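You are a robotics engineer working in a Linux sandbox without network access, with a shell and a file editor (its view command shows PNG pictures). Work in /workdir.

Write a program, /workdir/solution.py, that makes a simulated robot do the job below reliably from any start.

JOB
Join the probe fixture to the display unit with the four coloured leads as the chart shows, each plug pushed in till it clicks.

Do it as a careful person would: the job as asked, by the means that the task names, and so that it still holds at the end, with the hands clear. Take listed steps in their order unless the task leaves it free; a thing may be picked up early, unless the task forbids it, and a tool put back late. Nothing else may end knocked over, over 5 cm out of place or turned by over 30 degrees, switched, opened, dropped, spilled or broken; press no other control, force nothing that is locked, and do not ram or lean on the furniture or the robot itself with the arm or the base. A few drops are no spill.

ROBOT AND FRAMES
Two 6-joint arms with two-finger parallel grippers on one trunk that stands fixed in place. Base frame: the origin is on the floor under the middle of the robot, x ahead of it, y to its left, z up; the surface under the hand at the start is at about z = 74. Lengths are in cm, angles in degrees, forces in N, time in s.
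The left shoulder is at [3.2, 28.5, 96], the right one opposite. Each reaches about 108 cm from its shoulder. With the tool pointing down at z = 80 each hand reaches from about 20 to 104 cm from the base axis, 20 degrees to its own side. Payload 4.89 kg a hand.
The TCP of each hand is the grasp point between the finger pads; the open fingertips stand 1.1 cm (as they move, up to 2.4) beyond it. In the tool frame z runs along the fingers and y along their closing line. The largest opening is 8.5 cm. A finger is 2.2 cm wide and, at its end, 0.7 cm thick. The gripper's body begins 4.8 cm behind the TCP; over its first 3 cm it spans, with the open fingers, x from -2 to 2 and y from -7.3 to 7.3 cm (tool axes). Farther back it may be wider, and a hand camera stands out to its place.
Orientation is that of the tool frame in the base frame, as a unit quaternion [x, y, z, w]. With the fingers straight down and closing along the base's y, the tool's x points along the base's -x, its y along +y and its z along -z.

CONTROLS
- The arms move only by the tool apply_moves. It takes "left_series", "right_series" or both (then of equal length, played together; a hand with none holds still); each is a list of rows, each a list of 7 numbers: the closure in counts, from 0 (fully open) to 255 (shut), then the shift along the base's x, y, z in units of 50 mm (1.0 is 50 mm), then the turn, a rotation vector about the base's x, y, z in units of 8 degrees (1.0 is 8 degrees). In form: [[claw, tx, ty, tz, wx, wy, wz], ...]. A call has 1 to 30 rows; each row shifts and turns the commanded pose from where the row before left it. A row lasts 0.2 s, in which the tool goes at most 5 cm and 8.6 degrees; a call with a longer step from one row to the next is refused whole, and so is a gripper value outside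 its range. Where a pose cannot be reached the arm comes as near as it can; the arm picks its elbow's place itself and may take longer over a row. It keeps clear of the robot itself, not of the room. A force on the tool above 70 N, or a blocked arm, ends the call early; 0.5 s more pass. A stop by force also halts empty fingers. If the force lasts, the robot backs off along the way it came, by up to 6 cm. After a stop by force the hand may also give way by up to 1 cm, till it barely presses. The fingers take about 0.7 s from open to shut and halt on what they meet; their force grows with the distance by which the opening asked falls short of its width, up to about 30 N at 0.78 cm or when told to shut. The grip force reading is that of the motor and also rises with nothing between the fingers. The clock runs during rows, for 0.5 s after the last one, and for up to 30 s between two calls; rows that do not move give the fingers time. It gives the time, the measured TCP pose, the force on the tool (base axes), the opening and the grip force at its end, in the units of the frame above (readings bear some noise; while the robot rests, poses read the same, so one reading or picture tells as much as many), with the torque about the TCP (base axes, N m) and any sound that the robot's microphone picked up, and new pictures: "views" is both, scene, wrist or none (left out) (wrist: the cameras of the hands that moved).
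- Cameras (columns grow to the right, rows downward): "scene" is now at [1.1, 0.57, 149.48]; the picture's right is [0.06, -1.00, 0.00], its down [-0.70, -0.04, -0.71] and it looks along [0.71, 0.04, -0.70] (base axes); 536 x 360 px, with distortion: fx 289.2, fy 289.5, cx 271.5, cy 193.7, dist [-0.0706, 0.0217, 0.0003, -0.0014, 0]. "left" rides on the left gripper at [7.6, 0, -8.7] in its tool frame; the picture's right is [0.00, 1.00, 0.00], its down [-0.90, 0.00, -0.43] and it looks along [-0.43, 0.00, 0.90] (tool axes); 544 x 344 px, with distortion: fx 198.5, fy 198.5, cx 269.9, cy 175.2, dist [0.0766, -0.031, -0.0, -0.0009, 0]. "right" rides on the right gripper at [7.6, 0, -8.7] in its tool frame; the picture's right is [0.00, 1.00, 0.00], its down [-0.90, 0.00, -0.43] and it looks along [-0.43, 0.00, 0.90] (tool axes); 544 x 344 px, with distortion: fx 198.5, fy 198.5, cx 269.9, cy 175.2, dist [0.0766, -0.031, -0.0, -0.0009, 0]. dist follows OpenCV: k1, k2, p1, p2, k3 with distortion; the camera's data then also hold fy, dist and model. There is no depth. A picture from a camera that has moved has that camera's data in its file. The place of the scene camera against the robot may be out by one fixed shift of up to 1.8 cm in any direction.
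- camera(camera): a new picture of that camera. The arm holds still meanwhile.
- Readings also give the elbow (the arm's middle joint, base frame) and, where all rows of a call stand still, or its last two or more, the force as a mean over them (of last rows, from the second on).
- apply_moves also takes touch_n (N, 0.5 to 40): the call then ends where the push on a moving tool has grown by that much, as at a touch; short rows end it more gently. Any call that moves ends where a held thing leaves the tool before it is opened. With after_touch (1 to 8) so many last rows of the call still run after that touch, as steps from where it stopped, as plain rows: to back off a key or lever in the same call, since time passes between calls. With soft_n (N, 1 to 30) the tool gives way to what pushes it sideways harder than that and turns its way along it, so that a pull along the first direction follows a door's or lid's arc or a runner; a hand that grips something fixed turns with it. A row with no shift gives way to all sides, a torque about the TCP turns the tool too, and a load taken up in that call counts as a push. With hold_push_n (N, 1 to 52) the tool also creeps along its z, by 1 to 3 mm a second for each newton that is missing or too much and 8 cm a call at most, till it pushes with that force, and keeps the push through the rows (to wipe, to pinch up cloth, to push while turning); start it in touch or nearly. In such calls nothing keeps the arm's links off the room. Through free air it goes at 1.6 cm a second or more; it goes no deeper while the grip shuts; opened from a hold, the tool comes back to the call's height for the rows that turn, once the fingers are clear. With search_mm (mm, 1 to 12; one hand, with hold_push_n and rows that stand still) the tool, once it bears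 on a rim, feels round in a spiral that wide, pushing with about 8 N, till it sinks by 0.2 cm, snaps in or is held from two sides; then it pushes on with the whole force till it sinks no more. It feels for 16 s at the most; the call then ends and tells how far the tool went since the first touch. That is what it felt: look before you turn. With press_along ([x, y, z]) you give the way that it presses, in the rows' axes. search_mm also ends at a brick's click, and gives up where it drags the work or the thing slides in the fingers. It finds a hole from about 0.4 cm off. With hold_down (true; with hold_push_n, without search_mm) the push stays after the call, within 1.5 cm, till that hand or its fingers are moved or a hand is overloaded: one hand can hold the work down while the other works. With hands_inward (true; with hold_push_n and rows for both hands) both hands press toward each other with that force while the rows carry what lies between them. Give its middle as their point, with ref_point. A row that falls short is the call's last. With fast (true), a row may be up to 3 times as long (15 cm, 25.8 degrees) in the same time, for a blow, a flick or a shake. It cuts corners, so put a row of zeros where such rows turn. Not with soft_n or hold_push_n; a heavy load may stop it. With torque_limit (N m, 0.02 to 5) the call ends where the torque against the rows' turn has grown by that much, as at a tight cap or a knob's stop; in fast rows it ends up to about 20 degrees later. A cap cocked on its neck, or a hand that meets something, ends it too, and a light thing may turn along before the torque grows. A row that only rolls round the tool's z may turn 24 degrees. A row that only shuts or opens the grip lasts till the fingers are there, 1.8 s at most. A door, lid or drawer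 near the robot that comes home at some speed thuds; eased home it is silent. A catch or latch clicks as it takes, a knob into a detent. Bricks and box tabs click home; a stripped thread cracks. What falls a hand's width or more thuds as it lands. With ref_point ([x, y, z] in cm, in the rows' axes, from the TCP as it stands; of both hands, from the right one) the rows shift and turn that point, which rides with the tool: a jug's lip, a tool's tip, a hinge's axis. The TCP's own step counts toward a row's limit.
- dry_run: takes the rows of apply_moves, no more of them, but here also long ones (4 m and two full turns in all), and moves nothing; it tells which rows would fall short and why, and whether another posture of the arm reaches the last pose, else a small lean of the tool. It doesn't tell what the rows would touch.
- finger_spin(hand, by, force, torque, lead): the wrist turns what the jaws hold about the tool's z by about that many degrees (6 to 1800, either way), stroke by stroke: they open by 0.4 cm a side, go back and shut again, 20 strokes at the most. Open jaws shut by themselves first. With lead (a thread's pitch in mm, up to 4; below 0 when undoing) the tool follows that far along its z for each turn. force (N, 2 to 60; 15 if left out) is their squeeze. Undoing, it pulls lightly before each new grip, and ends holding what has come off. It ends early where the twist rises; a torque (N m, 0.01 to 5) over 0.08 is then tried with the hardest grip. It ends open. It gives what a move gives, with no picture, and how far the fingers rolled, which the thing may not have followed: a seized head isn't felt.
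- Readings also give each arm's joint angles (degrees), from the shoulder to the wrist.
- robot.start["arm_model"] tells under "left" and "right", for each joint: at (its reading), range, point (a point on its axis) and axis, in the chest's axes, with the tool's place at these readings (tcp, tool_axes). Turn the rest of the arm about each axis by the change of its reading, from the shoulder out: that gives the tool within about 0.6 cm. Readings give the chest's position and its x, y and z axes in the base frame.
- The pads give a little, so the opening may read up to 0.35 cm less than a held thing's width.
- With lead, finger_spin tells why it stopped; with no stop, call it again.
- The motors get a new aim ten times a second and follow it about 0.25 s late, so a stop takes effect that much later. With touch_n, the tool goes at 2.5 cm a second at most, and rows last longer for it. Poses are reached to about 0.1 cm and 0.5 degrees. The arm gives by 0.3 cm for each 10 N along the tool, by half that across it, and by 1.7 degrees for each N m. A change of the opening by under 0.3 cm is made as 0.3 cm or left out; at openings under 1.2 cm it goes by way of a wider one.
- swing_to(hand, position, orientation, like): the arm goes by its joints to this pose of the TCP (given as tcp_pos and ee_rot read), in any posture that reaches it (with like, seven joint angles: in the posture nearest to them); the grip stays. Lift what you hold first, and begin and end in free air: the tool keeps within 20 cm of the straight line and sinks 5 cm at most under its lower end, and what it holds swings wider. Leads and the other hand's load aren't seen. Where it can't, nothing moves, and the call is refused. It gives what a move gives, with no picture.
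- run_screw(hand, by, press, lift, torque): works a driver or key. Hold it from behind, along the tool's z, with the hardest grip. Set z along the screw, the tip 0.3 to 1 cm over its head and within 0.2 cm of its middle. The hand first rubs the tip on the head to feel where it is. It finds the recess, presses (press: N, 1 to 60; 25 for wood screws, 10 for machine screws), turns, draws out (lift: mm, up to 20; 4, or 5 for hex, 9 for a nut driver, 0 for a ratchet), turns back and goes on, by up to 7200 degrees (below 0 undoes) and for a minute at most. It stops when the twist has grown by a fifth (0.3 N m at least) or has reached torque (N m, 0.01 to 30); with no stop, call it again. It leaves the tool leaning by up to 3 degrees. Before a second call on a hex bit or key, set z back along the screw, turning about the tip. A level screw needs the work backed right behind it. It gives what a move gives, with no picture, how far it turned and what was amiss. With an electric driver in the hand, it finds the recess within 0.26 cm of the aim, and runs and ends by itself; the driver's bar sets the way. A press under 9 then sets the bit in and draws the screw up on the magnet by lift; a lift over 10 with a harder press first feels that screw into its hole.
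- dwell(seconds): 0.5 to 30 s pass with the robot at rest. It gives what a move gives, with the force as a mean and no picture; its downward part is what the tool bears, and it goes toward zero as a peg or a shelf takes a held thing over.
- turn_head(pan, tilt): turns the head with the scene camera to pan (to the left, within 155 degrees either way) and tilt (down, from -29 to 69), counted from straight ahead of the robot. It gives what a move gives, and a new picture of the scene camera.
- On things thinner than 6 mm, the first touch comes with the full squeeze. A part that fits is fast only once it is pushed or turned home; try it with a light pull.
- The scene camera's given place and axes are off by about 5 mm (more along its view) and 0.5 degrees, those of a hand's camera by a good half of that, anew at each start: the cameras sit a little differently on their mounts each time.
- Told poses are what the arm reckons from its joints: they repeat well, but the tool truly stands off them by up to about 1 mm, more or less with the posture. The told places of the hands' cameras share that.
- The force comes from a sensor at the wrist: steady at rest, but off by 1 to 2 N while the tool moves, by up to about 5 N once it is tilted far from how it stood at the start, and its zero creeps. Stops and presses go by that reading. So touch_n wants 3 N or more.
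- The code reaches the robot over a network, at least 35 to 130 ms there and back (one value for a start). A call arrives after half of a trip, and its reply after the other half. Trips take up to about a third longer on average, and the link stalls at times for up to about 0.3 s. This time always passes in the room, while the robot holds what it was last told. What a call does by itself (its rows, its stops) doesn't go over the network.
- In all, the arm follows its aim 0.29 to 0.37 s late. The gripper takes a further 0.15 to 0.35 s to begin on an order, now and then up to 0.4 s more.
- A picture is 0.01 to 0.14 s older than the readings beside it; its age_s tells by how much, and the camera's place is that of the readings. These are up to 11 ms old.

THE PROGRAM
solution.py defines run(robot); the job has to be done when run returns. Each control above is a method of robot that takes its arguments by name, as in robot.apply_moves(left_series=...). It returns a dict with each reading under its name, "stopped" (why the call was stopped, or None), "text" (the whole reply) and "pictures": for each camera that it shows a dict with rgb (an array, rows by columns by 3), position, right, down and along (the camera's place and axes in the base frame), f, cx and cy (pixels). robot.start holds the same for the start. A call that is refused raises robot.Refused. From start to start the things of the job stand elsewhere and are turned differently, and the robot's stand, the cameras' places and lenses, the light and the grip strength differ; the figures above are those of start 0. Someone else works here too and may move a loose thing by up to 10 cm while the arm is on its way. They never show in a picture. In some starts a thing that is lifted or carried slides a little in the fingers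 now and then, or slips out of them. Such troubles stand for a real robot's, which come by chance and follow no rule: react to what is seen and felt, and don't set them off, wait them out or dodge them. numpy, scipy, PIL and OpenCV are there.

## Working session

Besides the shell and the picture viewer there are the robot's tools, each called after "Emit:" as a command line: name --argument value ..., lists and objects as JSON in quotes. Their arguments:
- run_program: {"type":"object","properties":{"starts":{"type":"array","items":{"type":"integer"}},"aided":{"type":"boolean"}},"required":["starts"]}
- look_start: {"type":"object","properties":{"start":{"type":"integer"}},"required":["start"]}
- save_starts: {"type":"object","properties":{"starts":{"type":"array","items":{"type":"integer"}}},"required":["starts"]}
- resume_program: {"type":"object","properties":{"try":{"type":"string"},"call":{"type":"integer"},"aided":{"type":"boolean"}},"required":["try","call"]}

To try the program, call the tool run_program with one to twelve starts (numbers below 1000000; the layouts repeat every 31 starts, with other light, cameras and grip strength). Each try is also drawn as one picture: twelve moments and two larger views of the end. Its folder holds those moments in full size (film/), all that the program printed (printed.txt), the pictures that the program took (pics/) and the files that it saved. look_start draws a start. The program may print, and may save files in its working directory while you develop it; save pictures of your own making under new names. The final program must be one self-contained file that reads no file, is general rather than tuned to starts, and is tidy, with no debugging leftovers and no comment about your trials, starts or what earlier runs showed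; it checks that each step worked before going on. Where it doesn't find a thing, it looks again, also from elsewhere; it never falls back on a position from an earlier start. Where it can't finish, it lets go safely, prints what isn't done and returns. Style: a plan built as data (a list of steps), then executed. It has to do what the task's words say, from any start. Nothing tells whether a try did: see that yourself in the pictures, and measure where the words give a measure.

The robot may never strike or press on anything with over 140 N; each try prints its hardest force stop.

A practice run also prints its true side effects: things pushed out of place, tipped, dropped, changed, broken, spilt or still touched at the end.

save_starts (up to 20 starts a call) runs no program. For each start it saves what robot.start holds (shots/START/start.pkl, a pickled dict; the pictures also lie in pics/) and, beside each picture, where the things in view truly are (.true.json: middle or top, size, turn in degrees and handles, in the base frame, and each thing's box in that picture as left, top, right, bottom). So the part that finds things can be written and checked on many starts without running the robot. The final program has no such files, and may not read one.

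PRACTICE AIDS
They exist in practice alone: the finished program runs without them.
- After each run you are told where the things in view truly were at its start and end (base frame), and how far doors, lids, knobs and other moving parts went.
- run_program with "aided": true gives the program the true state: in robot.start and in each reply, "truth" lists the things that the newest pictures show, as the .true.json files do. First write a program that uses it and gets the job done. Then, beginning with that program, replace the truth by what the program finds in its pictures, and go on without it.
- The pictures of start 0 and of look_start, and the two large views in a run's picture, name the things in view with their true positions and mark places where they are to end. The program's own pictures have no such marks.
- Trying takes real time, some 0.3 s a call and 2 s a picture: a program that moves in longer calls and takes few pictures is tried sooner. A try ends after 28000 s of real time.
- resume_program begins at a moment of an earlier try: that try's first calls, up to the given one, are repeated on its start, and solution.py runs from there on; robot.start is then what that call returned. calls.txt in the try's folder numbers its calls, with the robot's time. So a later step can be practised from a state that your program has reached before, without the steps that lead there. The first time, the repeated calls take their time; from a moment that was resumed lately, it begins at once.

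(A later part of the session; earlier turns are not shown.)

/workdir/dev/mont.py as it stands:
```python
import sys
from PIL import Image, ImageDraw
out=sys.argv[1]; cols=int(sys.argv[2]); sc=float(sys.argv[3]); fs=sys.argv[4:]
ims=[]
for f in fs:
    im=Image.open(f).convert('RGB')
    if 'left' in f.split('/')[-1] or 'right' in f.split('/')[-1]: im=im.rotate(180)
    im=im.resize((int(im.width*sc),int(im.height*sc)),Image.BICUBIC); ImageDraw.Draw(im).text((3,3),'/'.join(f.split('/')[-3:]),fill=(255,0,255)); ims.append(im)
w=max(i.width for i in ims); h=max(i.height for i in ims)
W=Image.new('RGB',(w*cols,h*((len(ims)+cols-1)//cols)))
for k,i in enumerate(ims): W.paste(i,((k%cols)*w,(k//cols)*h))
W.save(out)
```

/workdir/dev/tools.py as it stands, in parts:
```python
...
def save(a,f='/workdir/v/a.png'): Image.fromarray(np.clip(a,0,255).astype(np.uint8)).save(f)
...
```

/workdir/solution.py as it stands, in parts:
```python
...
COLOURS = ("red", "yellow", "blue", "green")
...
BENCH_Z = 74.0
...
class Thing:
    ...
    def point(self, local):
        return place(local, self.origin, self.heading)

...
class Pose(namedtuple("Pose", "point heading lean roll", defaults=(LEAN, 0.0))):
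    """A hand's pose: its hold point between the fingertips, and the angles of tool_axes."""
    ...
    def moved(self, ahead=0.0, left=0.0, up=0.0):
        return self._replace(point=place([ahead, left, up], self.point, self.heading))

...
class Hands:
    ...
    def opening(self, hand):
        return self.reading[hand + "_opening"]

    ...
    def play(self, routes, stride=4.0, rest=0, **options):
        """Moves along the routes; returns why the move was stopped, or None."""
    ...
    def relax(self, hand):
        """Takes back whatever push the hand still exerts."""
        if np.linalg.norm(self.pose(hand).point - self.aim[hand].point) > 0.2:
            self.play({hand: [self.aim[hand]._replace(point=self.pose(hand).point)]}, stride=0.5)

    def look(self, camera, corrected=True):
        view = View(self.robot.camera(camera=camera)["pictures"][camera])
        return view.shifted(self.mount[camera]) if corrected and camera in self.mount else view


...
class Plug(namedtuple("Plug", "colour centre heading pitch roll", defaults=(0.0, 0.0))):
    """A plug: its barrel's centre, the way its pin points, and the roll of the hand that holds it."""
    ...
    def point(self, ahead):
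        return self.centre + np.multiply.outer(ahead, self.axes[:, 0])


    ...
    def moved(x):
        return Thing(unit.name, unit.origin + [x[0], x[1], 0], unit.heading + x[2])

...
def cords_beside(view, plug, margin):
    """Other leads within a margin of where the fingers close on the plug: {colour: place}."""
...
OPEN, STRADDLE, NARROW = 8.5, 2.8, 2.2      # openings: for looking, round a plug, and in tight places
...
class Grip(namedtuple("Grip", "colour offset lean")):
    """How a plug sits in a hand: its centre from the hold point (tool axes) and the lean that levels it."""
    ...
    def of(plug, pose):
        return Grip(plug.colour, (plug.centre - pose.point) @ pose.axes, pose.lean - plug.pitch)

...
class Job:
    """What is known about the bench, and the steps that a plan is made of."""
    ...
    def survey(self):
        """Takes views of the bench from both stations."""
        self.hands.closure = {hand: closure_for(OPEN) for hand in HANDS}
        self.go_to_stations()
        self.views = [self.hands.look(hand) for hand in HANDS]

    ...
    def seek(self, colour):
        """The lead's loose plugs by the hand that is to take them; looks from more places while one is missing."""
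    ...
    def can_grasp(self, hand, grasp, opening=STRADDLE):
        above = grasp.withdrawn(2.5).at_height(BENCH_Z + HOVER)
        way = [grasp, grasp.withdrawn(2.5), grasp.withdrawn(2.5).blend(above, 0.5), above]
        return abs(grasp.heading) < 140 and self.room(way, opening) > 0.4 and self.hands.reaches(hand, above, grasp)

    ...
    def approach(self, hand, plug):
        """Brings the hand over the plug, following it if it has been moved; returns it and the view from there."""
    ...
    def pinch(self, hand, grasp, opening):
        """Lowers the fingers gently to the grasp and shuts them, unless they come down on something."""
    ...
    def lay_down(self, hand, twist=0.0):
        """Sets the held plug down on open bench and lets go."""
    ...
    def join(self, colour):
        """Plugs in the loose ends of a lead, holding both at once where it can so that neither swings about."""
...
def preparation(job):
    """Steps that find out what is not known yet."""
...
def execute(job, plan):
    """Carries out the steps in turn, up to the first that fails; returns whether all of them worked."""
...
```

View /workdir/v/a.png

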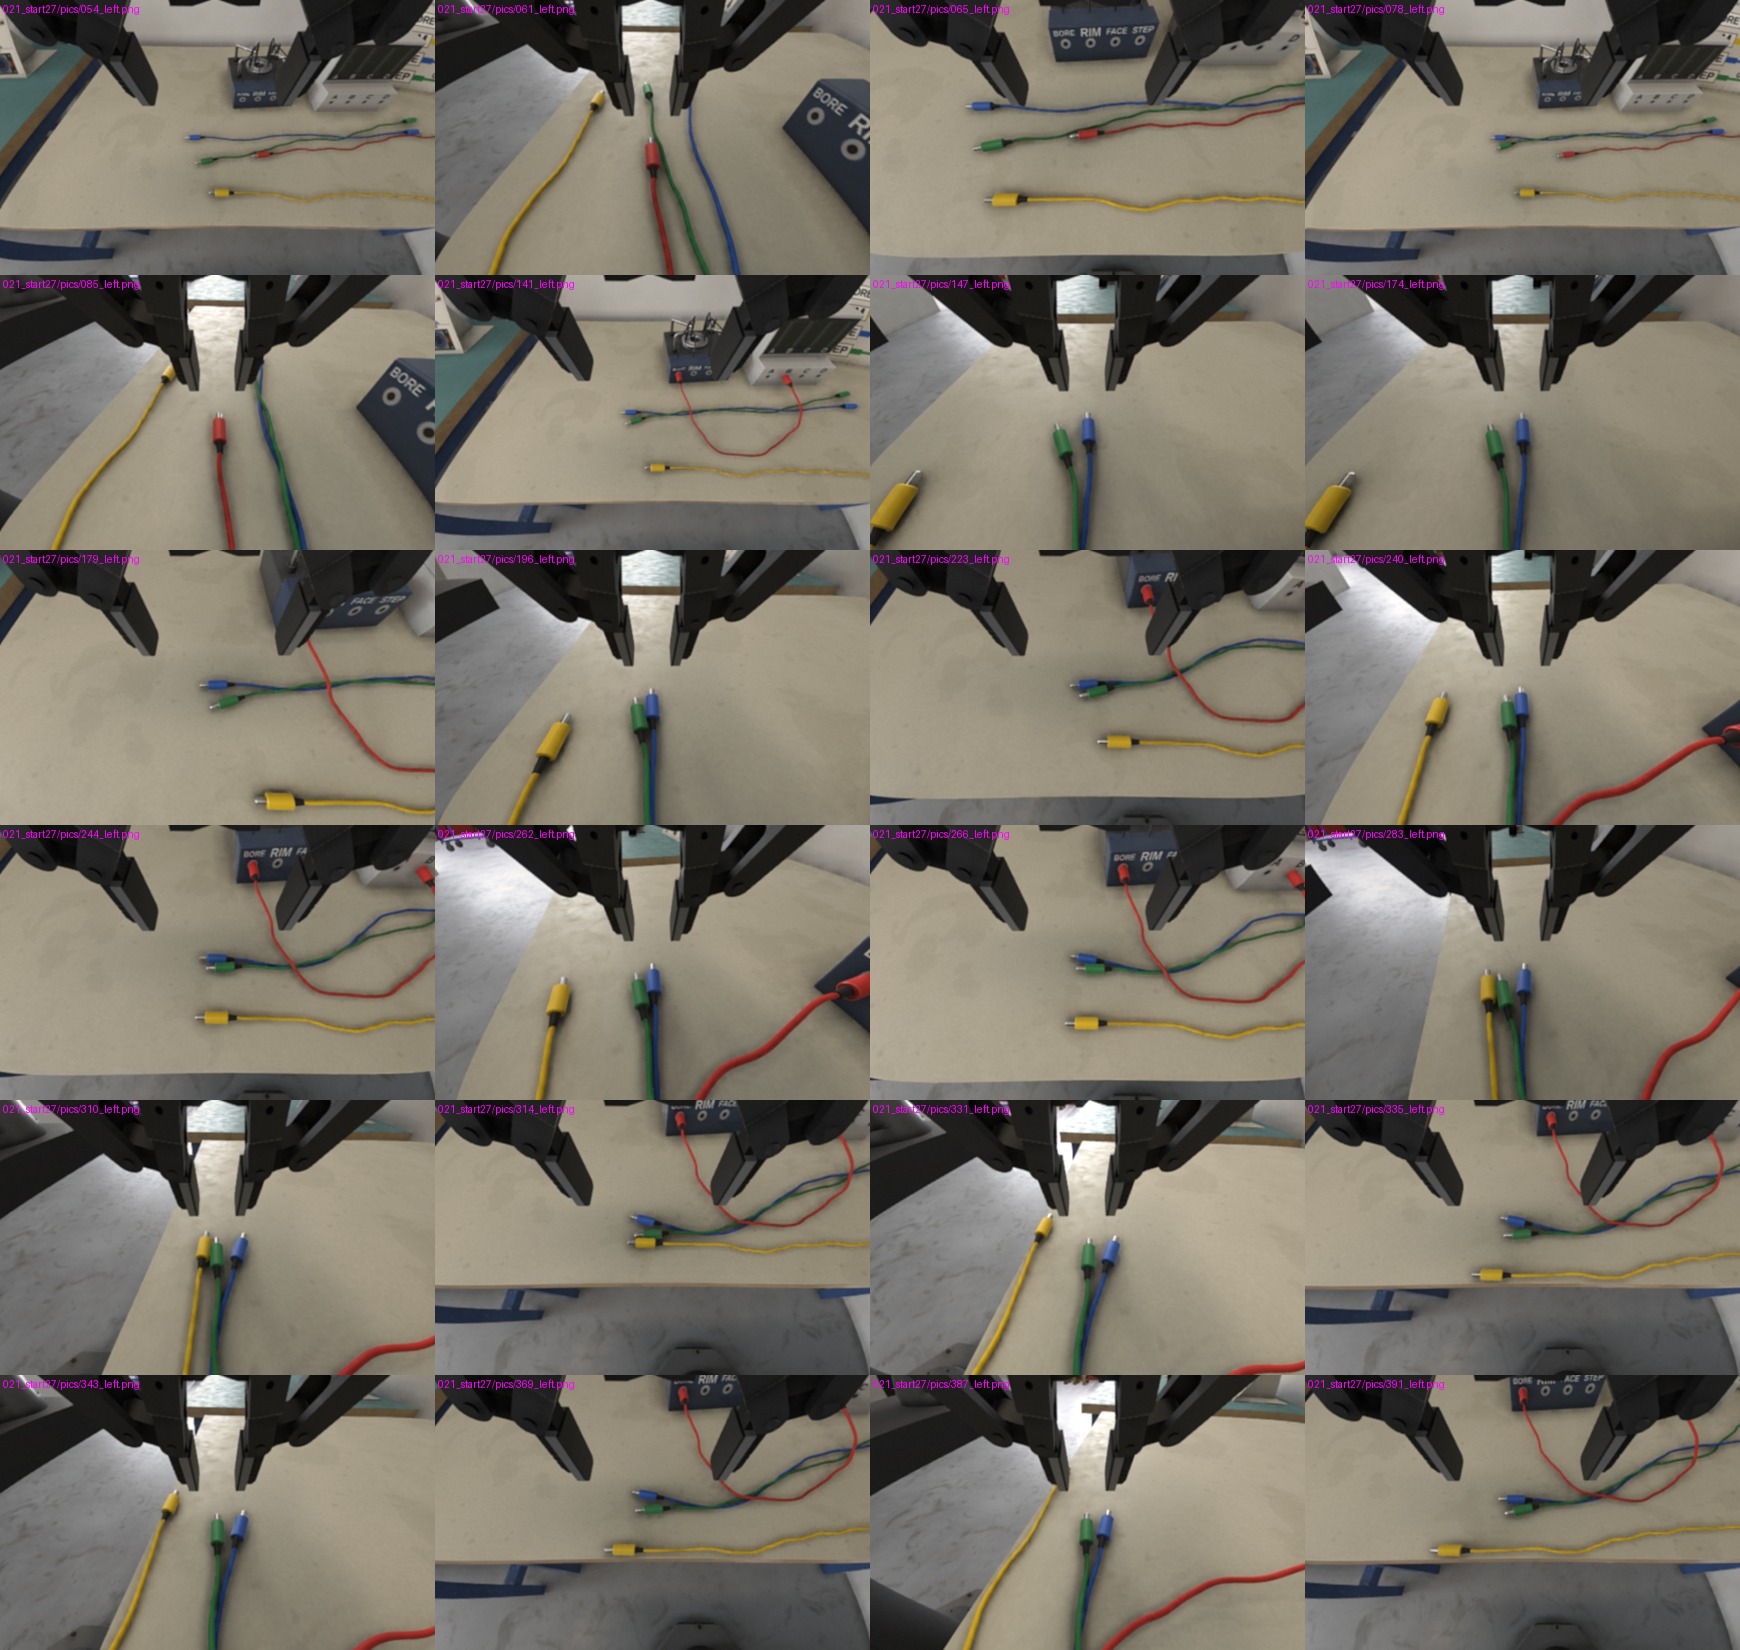

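```bash
cd /workdir && d=runs/021_start28/pics; e=runs/019_start18/pics; python dev/mont.py v/a.png 4 0.8 $(for n in 055_right 177_right 193_right 199_right 211_right 224_right 231_right 255_right 293_right 318_right 324_right 348_right 355_right 379_right; do echo $d/$n.png; done) $(for n in 069_right 077_right 105_right 158_right 162_right 180_right 253_left 258_left 275_left 297_left; do echo $e/$n.png; done)
```

```text
(no output)
```

View /workdir/v/a.png

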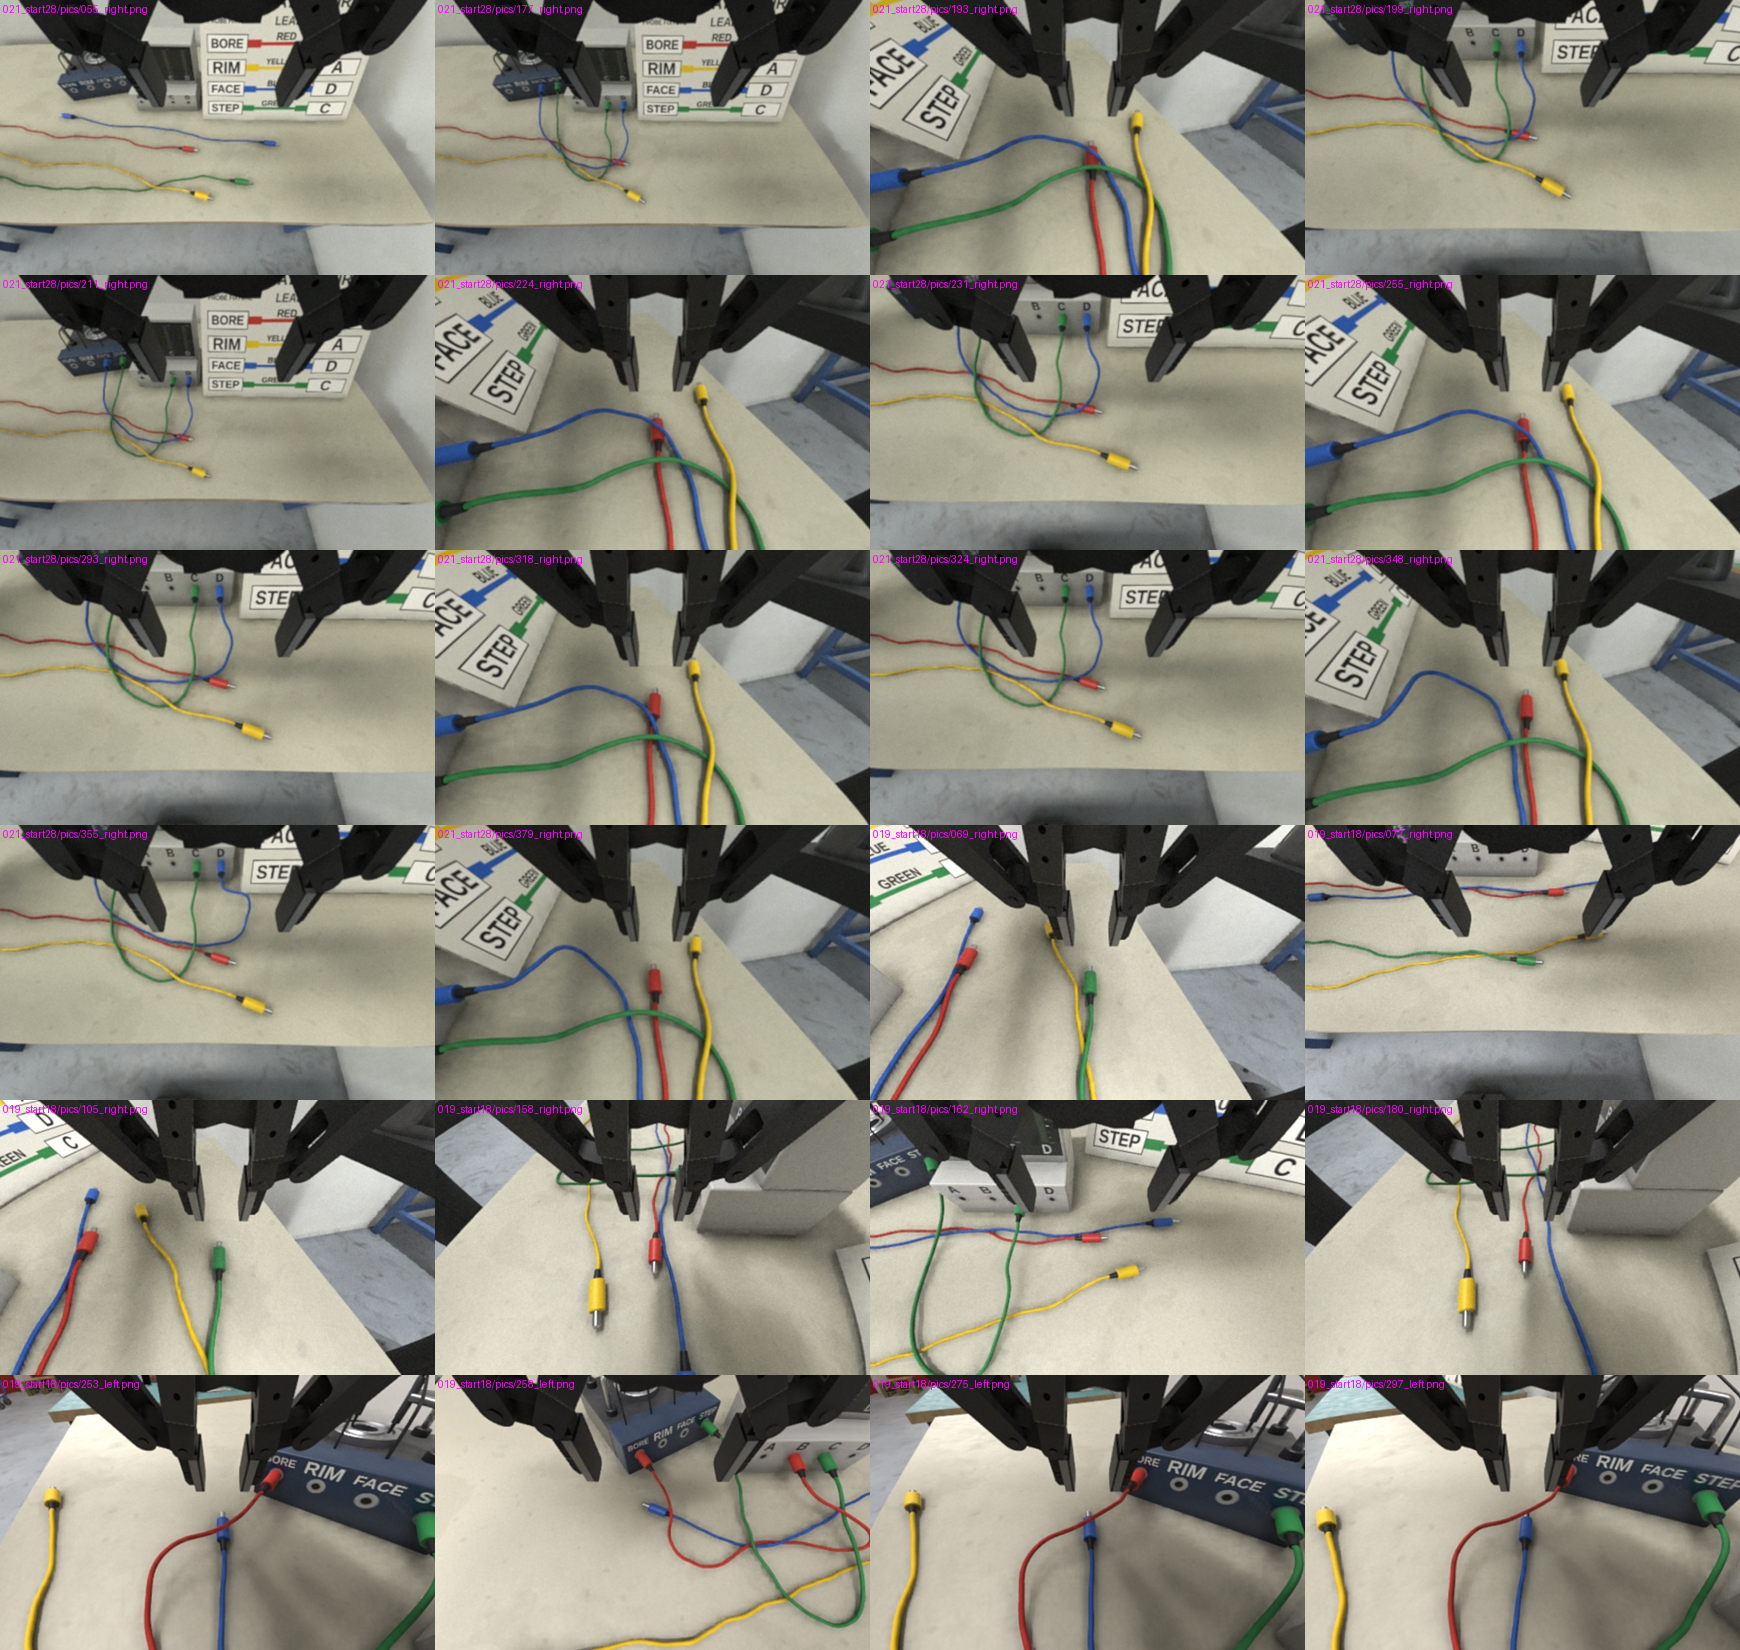

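```bash
cd /workdir && cp dev/final_v1.py dev/master.py && cat > dev/trace.py <<'EOF'


import functools, pickle
_T = [lambda: '']; LIMIT = 1500
def _f(x):
    if isinstance(x, Pose): return 'Pose(%s h%.0f l%.0f r%.0f)' % (np.round(x.point, 2), x.heading, x.lean, x.roll)
    if isinstance(x, Plug): return 'Plug(%s %s h%.0f)' % (x.colour, np.round(x.centre[:2], 1), x.heading)
    if isinstance(x, (float, np.floating)): return '%.2f' % x
    if isinstance(x, np.ndarray): return np.array2string(np.round(x.astype(float), 2), suppress_small=True, max_line_width=200)
    if isinstance(x, dict): return '{' + ', '.join(f'{k}: {_f(v)}' for k, v in x.items()) + '}'
    if isinstance(x, (list, tuple)): return '[' + ', '.join(map(_f, x)) + ']'
    if isinstance(x, (View, Job)): return '.'
    return str(x)
def note(*a):
    with open('log.txt', 'a') as o: o.write('%s %s\n' % (_T[0](), ' '.join(map(_f, a))))
class Spy:
    def __init__(s, robot):
        s.r, s.start, s.t, s.n, s.last_truth = robot, robot.start, robot.start.get('t', 0), 0, []
        _T[0] = lambda: '%5.1f #%d' % (s.t, s.n)
    def __getattr__(s, name):
        if name == 'Refused': return s.r.Refused
        def call(**a):
            if s.t > LIMIT: raise TimeoutError
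            r = getattr(s.r, name)(**a)
            s.t = r.get('t', s.t); s.n += 1
            if r.get('truth'): s.last_truth = r['truth']
            for l in r.get('text', '').split('\n'):
                if l.startswith(('heard', 'stopped')) and 'as much as was asked' not in l or 'out of reach' in l: note('   |', l[:160])
            return r
        return call
def _traced(owner, name):
    fn = owner[name] if isinstance(owner, dict) else getattr(owner, name, None)
    if fn is None: return
    @functools.wraps(fn)
    def w(*a, **k):
        try: r = fn(*a, **k)
        except Trouble as e:
            note(name, *a, 'TROUBLE', e); raise
        extra = ['opening', a[0].hands.opening(a[1]), 'dz', a[0].hands.pose(a[1]).point[2] - a[2].point[2]] if name == 'pinch' else []
        note(name, *a, '->', r, *extra)
        return r
    if isinstance(owner, dict): owner[name] = w
    else: setattr(owner, name, w)
for _n in 'lead_order seek take pinch draw_cord tow free_spot push_home join cord_grasp draw_goal lift_out'.split(): _traced(Job, _n)
for _n in ('cords_beside', 'cord_across'):
    if _n in globals(): _traced(globals(), _n)
_run = run
def run(robot):
    try: _run(Spy(robot))
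    except TimeoutError: print('TIME')
EOF
cat > dev/ex9.py <<'EOF'


def _run(robot):
    job = Job(robot); H = job.hands
    execute(job, preparation(job))
    todo = []
    for colour in COLOURS:
        for hand, plug in job.seek(colour).items():
            near = {c for v in job.views for c in cords_beside(v, plug, 0.8)}
            todo.append((not near, colour, hand, near))
    todo.sort(key=lambda t: t[0])
    free_heights = [0.55, 0.62, 0.69, 0.76]
    for free, colour, hand, near in todo:
        if free and not free_heights: break
        h = free_heights.pop(0) if free else 0.55
        plug = job.seek(colour)[hand]
        plug, view = job.approach(hand, plug)
        if view is None: continue
        cords = cords_beside(view, plug, 0.8)
        grasp = Pose(np.r_[plug.centre[:2], BENCH_Z + 0.25 + h], plug.heading, 0.0)
        if not job.can_grasp(hand, grasp): print('cannot', colour, hand); continue
        job.pinch(hand, grasp, STRADDLE)
        o1, z1 = H.opening(hand), H.pose(hand).point[2]
        pose = H.pose(hand)
        job.held[hand] = Grip.of(plug._replace(heading=pose.heading), pose)
        H.relax(hand)
        H.play({hand: [H.aim[hand].moved(up=4)]}, stride=1.0)
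        o2 = H.opening(hand); H.look(hand)
        ts = [t for t in robot.last_truth if t['name'] == colour + ' plug']
        t = min(ts, key=lambda t: np.linalg.norm(np.array(t['centre']) - plug.centre)) if ts else None
        print(colour, hand, 'h', h, 'beside', list(cords), 'z', round(z1, 2), 'openings', o1, o2, 'plug-hold', t and np.round(np.array(t['centre']) - H.pose(hand).point, 2), t and t.get('tilt'))
        job.lay_down(hand)
    job.survey()
EOF
cat dev/master.py dev/trace.py dev/ex9.py > solution.py; python -m py_compile solution.py
```

```text
(no output)
```

Emit:
run_program --starts '[27,26,18]' --aided true

```text
start 27: the program ran to its end; ended at 161 s after 141 calls; force stops 0; side effects: none; picture: runs/022_start27/film.png
truly, at the start (base frame, cm): red lead middle [60.5, -18.6, 74.3]; red plug middle [56.5, 10.7, 74.7], turned 8.0 degrees; red plug middle [64.5, -47.9, 74.7], turned 8.0 degrees; yellow lead middle [46.6, -8.3, 74.3]; yellow plug middle [47.1, 21.2, 74.7], turned 0.0 degrees; yellow plug middle [46.3, -37.8, 74.7], turned -1.0 degrees; blue lead middle [62.4, -1.1, 74.4]; blue plug middle [61.9, 28.4, 74.7], turned -178.0 degrees; blue plug middle [63.7, -30.6, 74.7], turned 3.0 degrees; green lead middle [61.2, -3.9, 74.3]; green plug middle [54.8, 24.9, 74.7], turned -168.0 degrees; green plug middle [67.7, -32.7, 74.7], turned 13.0 degrees; display unit middle [78.5, -17.5, 83.2], turned -90.0 degrees; probe fixture middle [83.9, 8.4, 81.3], turned -86.0 degrees
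truly, at the end (base frame, cm): red lead middle [61.0, -18.5, 74.3]; red plug middle [57.5, 10.8, 74.7], turned 10.0 degrees; red plug middle [64.5, -47.7, 74.7], turned -172.0 degrees; yellow lead middle [46.7, -8.0, 74.3]; yellow plug middle [47.2, 21.4, 74.7], turned -2.0 degrees; yellow plug middle [47.4, -37.5, 74.7], turned 0.0 degrees; blue lead middle [62.6, -1.2, 74.4]; blue plug middle [61.9, 28.4, 74.7], turned -178.0 degrees; blue plug middle [63.9, -30.7, 74.7], turned 2.0 degrees; green lead middle [62.0, -6.8, 74.3]; green plug middle [55.3, 22.0, 74.7], turned 20.0 degrees; green plug middle [67.5, -35.8, 74.7], turned -168.0 degrees; display unit middle [78.5, -17.5, 83.2], turned -90.0 degrees
green right h 0.55 beside [] z 74.75 openings 1.47 1.47 plug-hold [ 0.01 -0.02  0.02] 90
red left h 0.55 beside ['green'] z 74.78 openings 1.47 1.47 plug-hold [ 0.07 -0.01 -0.  ] 90
red right h 0.62 beside [] z 74.79 openings 1.47 1.47 plug-hold [-0.03 -0.04  0.05] 89
yellow left h 0.69 beside [] z 74.91 openings 1.45 1.45 plug-hold [ 0.1  -0.12 -0.07] 90
yellow right h 0.76 beside [] z 74.9 openings 1.45 1.45 plug-hold [ 0.05 -0.09 -0.11] 90

start 26: the program ran to its end; ended at 162 s after 140 calls; force stops 0; side effects: none; picture: runs/022_start26/film.png
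truly, at the start (base frame, cm): red lead middle [63.8, -5.0, 74.3]; red plug middle [63.8, 24.6, 74.7], turned -3.0 degrees; red plug middle [64.4, -34.5, 74.7], turned 1.0 degrees; yellow lead middle [65.8, 12.0, 74.4]; yellow plug middle [68.7, 40.9, 74.7], turned 2.0 degrees; yellow plug middle [59.0, -16.3, 74.7], turned 173.0 degrees; blue lead middle [73.7, 6.4, 74.3]; blue plug middle [74.0, 35.9, 74.7], turned 180.0 degrees; blue plug middle [74.0, -23.2, 74.7], turned 0.0 degrees; green lead middle [59.1, 2.9, 74.3]; green plug middle [61.4, 32.4, 74.7], turned 175.0 degrees; green plug middle [56.8, -26.5, 74.7], turned -4.0 degrees
truly, at the end (base frame, cm): red lead middle [63.9, -4.9, 74.3]; red plug middle [63.6, 24.3, 74.7], turned -4.0 degrees; red plug middle [64.2, -34.0, 74.7], turned -2.0 degrees; yellow lead middle [65.6, 11.7, 74.4]; yellow plug middle [69.0, 40.9, 74.7], turned -178.0 degrees; yellow plug middle [59.8, -17.2, 74.7], turned -12.0 degrees; blue lead middle [73.3, 4.5, 74.3]; blue plug middle [72.7, 33.9, 74.7], turned -180.0 degrees; blue plug middle [74.1, -24.9, 74.7], turned 2.0 degrees; green lead middle [59.1, 2.9, 74.3]; green plug middle [61.4, 32.4, 74.7], turned 175.0 degrees; green plug middle [56.8, -26.5, 74.7], turned -3.0 degrees; display unit middle [88.5, -7.5, 83.2], turned -90.0 degrees
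yellow right h 0.55 beside ['green'] z 74.8 openings 1.43 0.0 plug-hold [ 0.98 -0.75 -4.07] 90
red left h 0.55 beside [] z 74.77 openings 1.49 1.49 plug-hold [-0.03  0.15  0.02] 90
red right h 0.62 beside [] z 74.88 openings 1.43 1.43 plug-hold [ 0.02 -0.1  -0.12] 90
yellow left h 0.69 beside [] z 74.92 openings 1.4 1.4 plug-hold [-0.07  0.14 -0.21] 90
blue left h 0.76 beside [] z 74.86 openings 1.4 1.4 plug-hold [-0.05  0.13 -0.16] 90

start 18: the program ran to its end; ended at 169 s after 141 calls; force stops 0; side effects: none; picture: runs/022_start18/film.png
truly, at the start (base frame, cm): red lead middle [73.0, 3.7, 74.3]; red plug middle [74.4, 33.2, 74.7], turned -2.0 degrees; red plug middle [71.7, -25.7, 74.7], turned 2.0 degrees; yellow lead middle [55.5, -2.3, 74.3]; yellow plug middle [49.8, 26.7, 74.7], turned 12.0 degrees; yellow plug middle [61.5, -31.3, 74.7], turned 11.0 degrees; blue lead middle [72.3, -8.1, 74.4]; blue plug middle [70.1, 21.3, 74.7], turned -176.0 degrees; blue plug middle [74.7, -37.5, 74.7], turned 4.0 degrees; green lead middle [58.9, 9.7, 74.4]; green plug middle [60.7, 39.2, 74.7], turned -4.0 degrees; green plug middle [56.4, -19.7, 74.7], turned 174.0 degrees; display unit middle [83.5, -12.5, 83.2], turned -90.0 degrees
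truly, at the end (base frame, cm): red lead middle [71.9, 0.7, 74.3]; red plug middle [74.4, 30.1, 74.7], turned -3.0 degrees; red plug middle [69.6, -28.6, 74.7], turned 0.0 degrees; yellow lead middle [55.6, -0.7, 74.3]; yellow plug middle [52.0, 28.5, 74.7], turned 7.0 degrees; yellow plug middle [60.9, -29.6, 74.7], turned 14.0 degrees; blue lead middle [72.4, -8.1, 74.5]; blue plug middle [70.1, 21.3, 74.7], turned -175.0 degrees; blue plug middle [74.7, -37.5, 74.7], turned 4.0 degrees; green lead middle [58.7, 11.0, 74.4]; green plug middle [60.6, 40.2, 74.7], turned -3.0 degrees; green plug middle [54.1, -18.0, 74.7], turned 173.0 degrees; display unit middle [83.5, -12.5, 83.2], turned -90.0 degrees
green right h 0.55 beside ['yellow'] z 74.84 openings 1.4 1.4 plug-hold [-0.02 -0.03 -0.14] 90
red left h 0.55 beside [] z 74.72 openings 1.49 1.49 plug-hold [-0.05  0.    0.08] 90
red right h 0.62 beside ['blue'] z 74.9 openings 1.43 1.43 plug-hold [-0.03 -0.09 -0.16] 90
yellow left h 0.69 beside [] z 74.83 openings 1.49 1.49 plug-hold [-0.06  0.06 -0.05] 90
yellow right h 0.76 beside [] z 75.08 openings 1.27 1.27 plug-hold [ 0.1  -0.06 -0.28] 90
```

```bash
cd /workdir && cp dev/final_v1.py solution.py
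```

```text
(no output)
```

```bash
cd /workdir && grep -v "cords_beside\|seek" runs/022_start26/log.txt | head -12 | cut -c1-220; grep -h "pinch\||" runs/022_start18/log.txt runs/022_start27/log.txt | cut -c1-200; ls runs/022_start26/pics | grep png | tr '\n' ' '; d=runs/022_start26/pics; python - <<'EOF'
from PIL import Image, ImageDraw
import glob
fs=sorted(glob.glob('/workdir/runs/022_start26/pics/0[67]*_right.png')+glob.glob('/workdir/runs/022_start26/pics/08*_right.png'))[-5:]
W=Image.new('RGB',(3*544,2*344))
for k,f in enumerate(fs):
    im=Image.open(f).convert('RGB').rotate(180); ImageDraw.Draw(im).text((3,3),f[-13:],fill=(255,0,255)); W.paste(im,((k%3)*544,(k//3)*344))
W.save('/workdir/v/a.png')
EOF
```

```text
 58.1 #68 pinch . right Pose([ 58.94 -16.11  74.8 ] h-97 l0 r0) 2.80 -> None opening 1.43 dz 0.00
 59.6 #69    | stopped in row 4 (right hand): the held thing left the tool; the commanded pose is now the measured one
 76.6 #82 pinch . left Pose([63.75 24.55 74.8 ] h88 l0 r0) 2.80 -> None opening 1.49 dz -0.03
 78.2 #84 free_spot . left 0.00 -> Pose([63.7  23.46 74.88] h88 l-0 r0)
 99.9 #98 pinch . right Pose([ 64.29 -34.67  74.87] h-90 l0 r0) 2.80 -> None opening 1.43 dz 0.01
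101.5 #100 free_spot . right 0.00 -> Pose([ 64.25 -33.74  74.99] h-90 l-0 r0)
123.8 #114 pinch . left Pose([69.2  40.85 74.94] h93 l0 r0) 2.80 -> None opening 1.40 dz -0.02
125.4 #116 free_spot . left 0.00 -> Pose([69.13 40.78 75.03] h93 l-0 r0)
147.1 #130 pinch . left Pose([73.97 35.85 75.01] h91 l0 r0) 2.80 -> None opening 1.40 dz -0.15
149.8 #133 free_spot . left 0.00 -> Pose([72.77 33.71 74.97] h91 l-0 r0)
 57.5 #68 pinch . right Pose([ 56.31 -19.68  74.8 ] h-97 l0 r0) 2.80 -> None opening 1.40 dz 0.04
 81.2 #84 pinch . left Pose([74.36 33.22 74.8 ] h88 l0 r0) 2.80 -> None opening 1.49 dz -0.08
108.3 #100 pinch . right Pose([ 71.67 -25.37  74.87] h-91 l0 r0) 2.80 -> None opening 1.43 dz 0.03
132.6 #116 pinch . left Pose([49.77 26.67 74.94] h102 l0 r0) 2.80 -> None opening 1.49 dz -0.11
156.1 #132 pinch . right Pose([ 60.94 -29.4   75.01] h-78 l0 r0) 2.80 -> None opening 1.27 dz 0.07
 56.1 #68 pinch . right Pose([ 67.84 -32.72  74.8 ] h-78 l0 r0) 2.80 -> None opening 1.47 dz -0.05
 79.7 #84 pinch . left Pose([56.46 10.67 74.8 ] h98 l0 r0) 2.80 -> None opening 1.47 dz -0.02
102.8 #100 pinch . right Pose([ 64.56 -47.68  74.87] h-83 l0 r0) 2.80 -> None opening 1.47 dz -0.08
124.9 #116 pinch . left Pose([47.08 21.27 74.94] h89 l0 r0) 2.80 -> None opening 1.45 dz -0.03
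147.8 #132 pinch . right Pose([ 46.41 -37.46  75.01] h-91 l0 r0) 2.80 -> None opening 1.45 dz -0.11
000_left.png 000_right.png 000_scene.png 002_scene.png 005_left.png 009_left.png 012_left.png 015_left.png 019_left.png 022_left.png 027_right.png 030_right.png 033_right.png 037_right.png 040_right.png 043_right.png 048_right.png 050_left.png 051_right.png 054_left.png 055_right.png 057_left.png 058_right.png 060_left.png 061_right.png 063_left.png 064_right.png 067_left.png 068_right.png 071_right.png 079_right.png 084_left.png 085_right.png 088_left.png 096_left.png 104_left.png 105_right.png 108_right.png 116_right.png 124_left.png 125_right.png 128_left.png 135_left.png 143_left.png 144_right.png 147_left.png 154_left.png 162_left.png 163_right.png 
```

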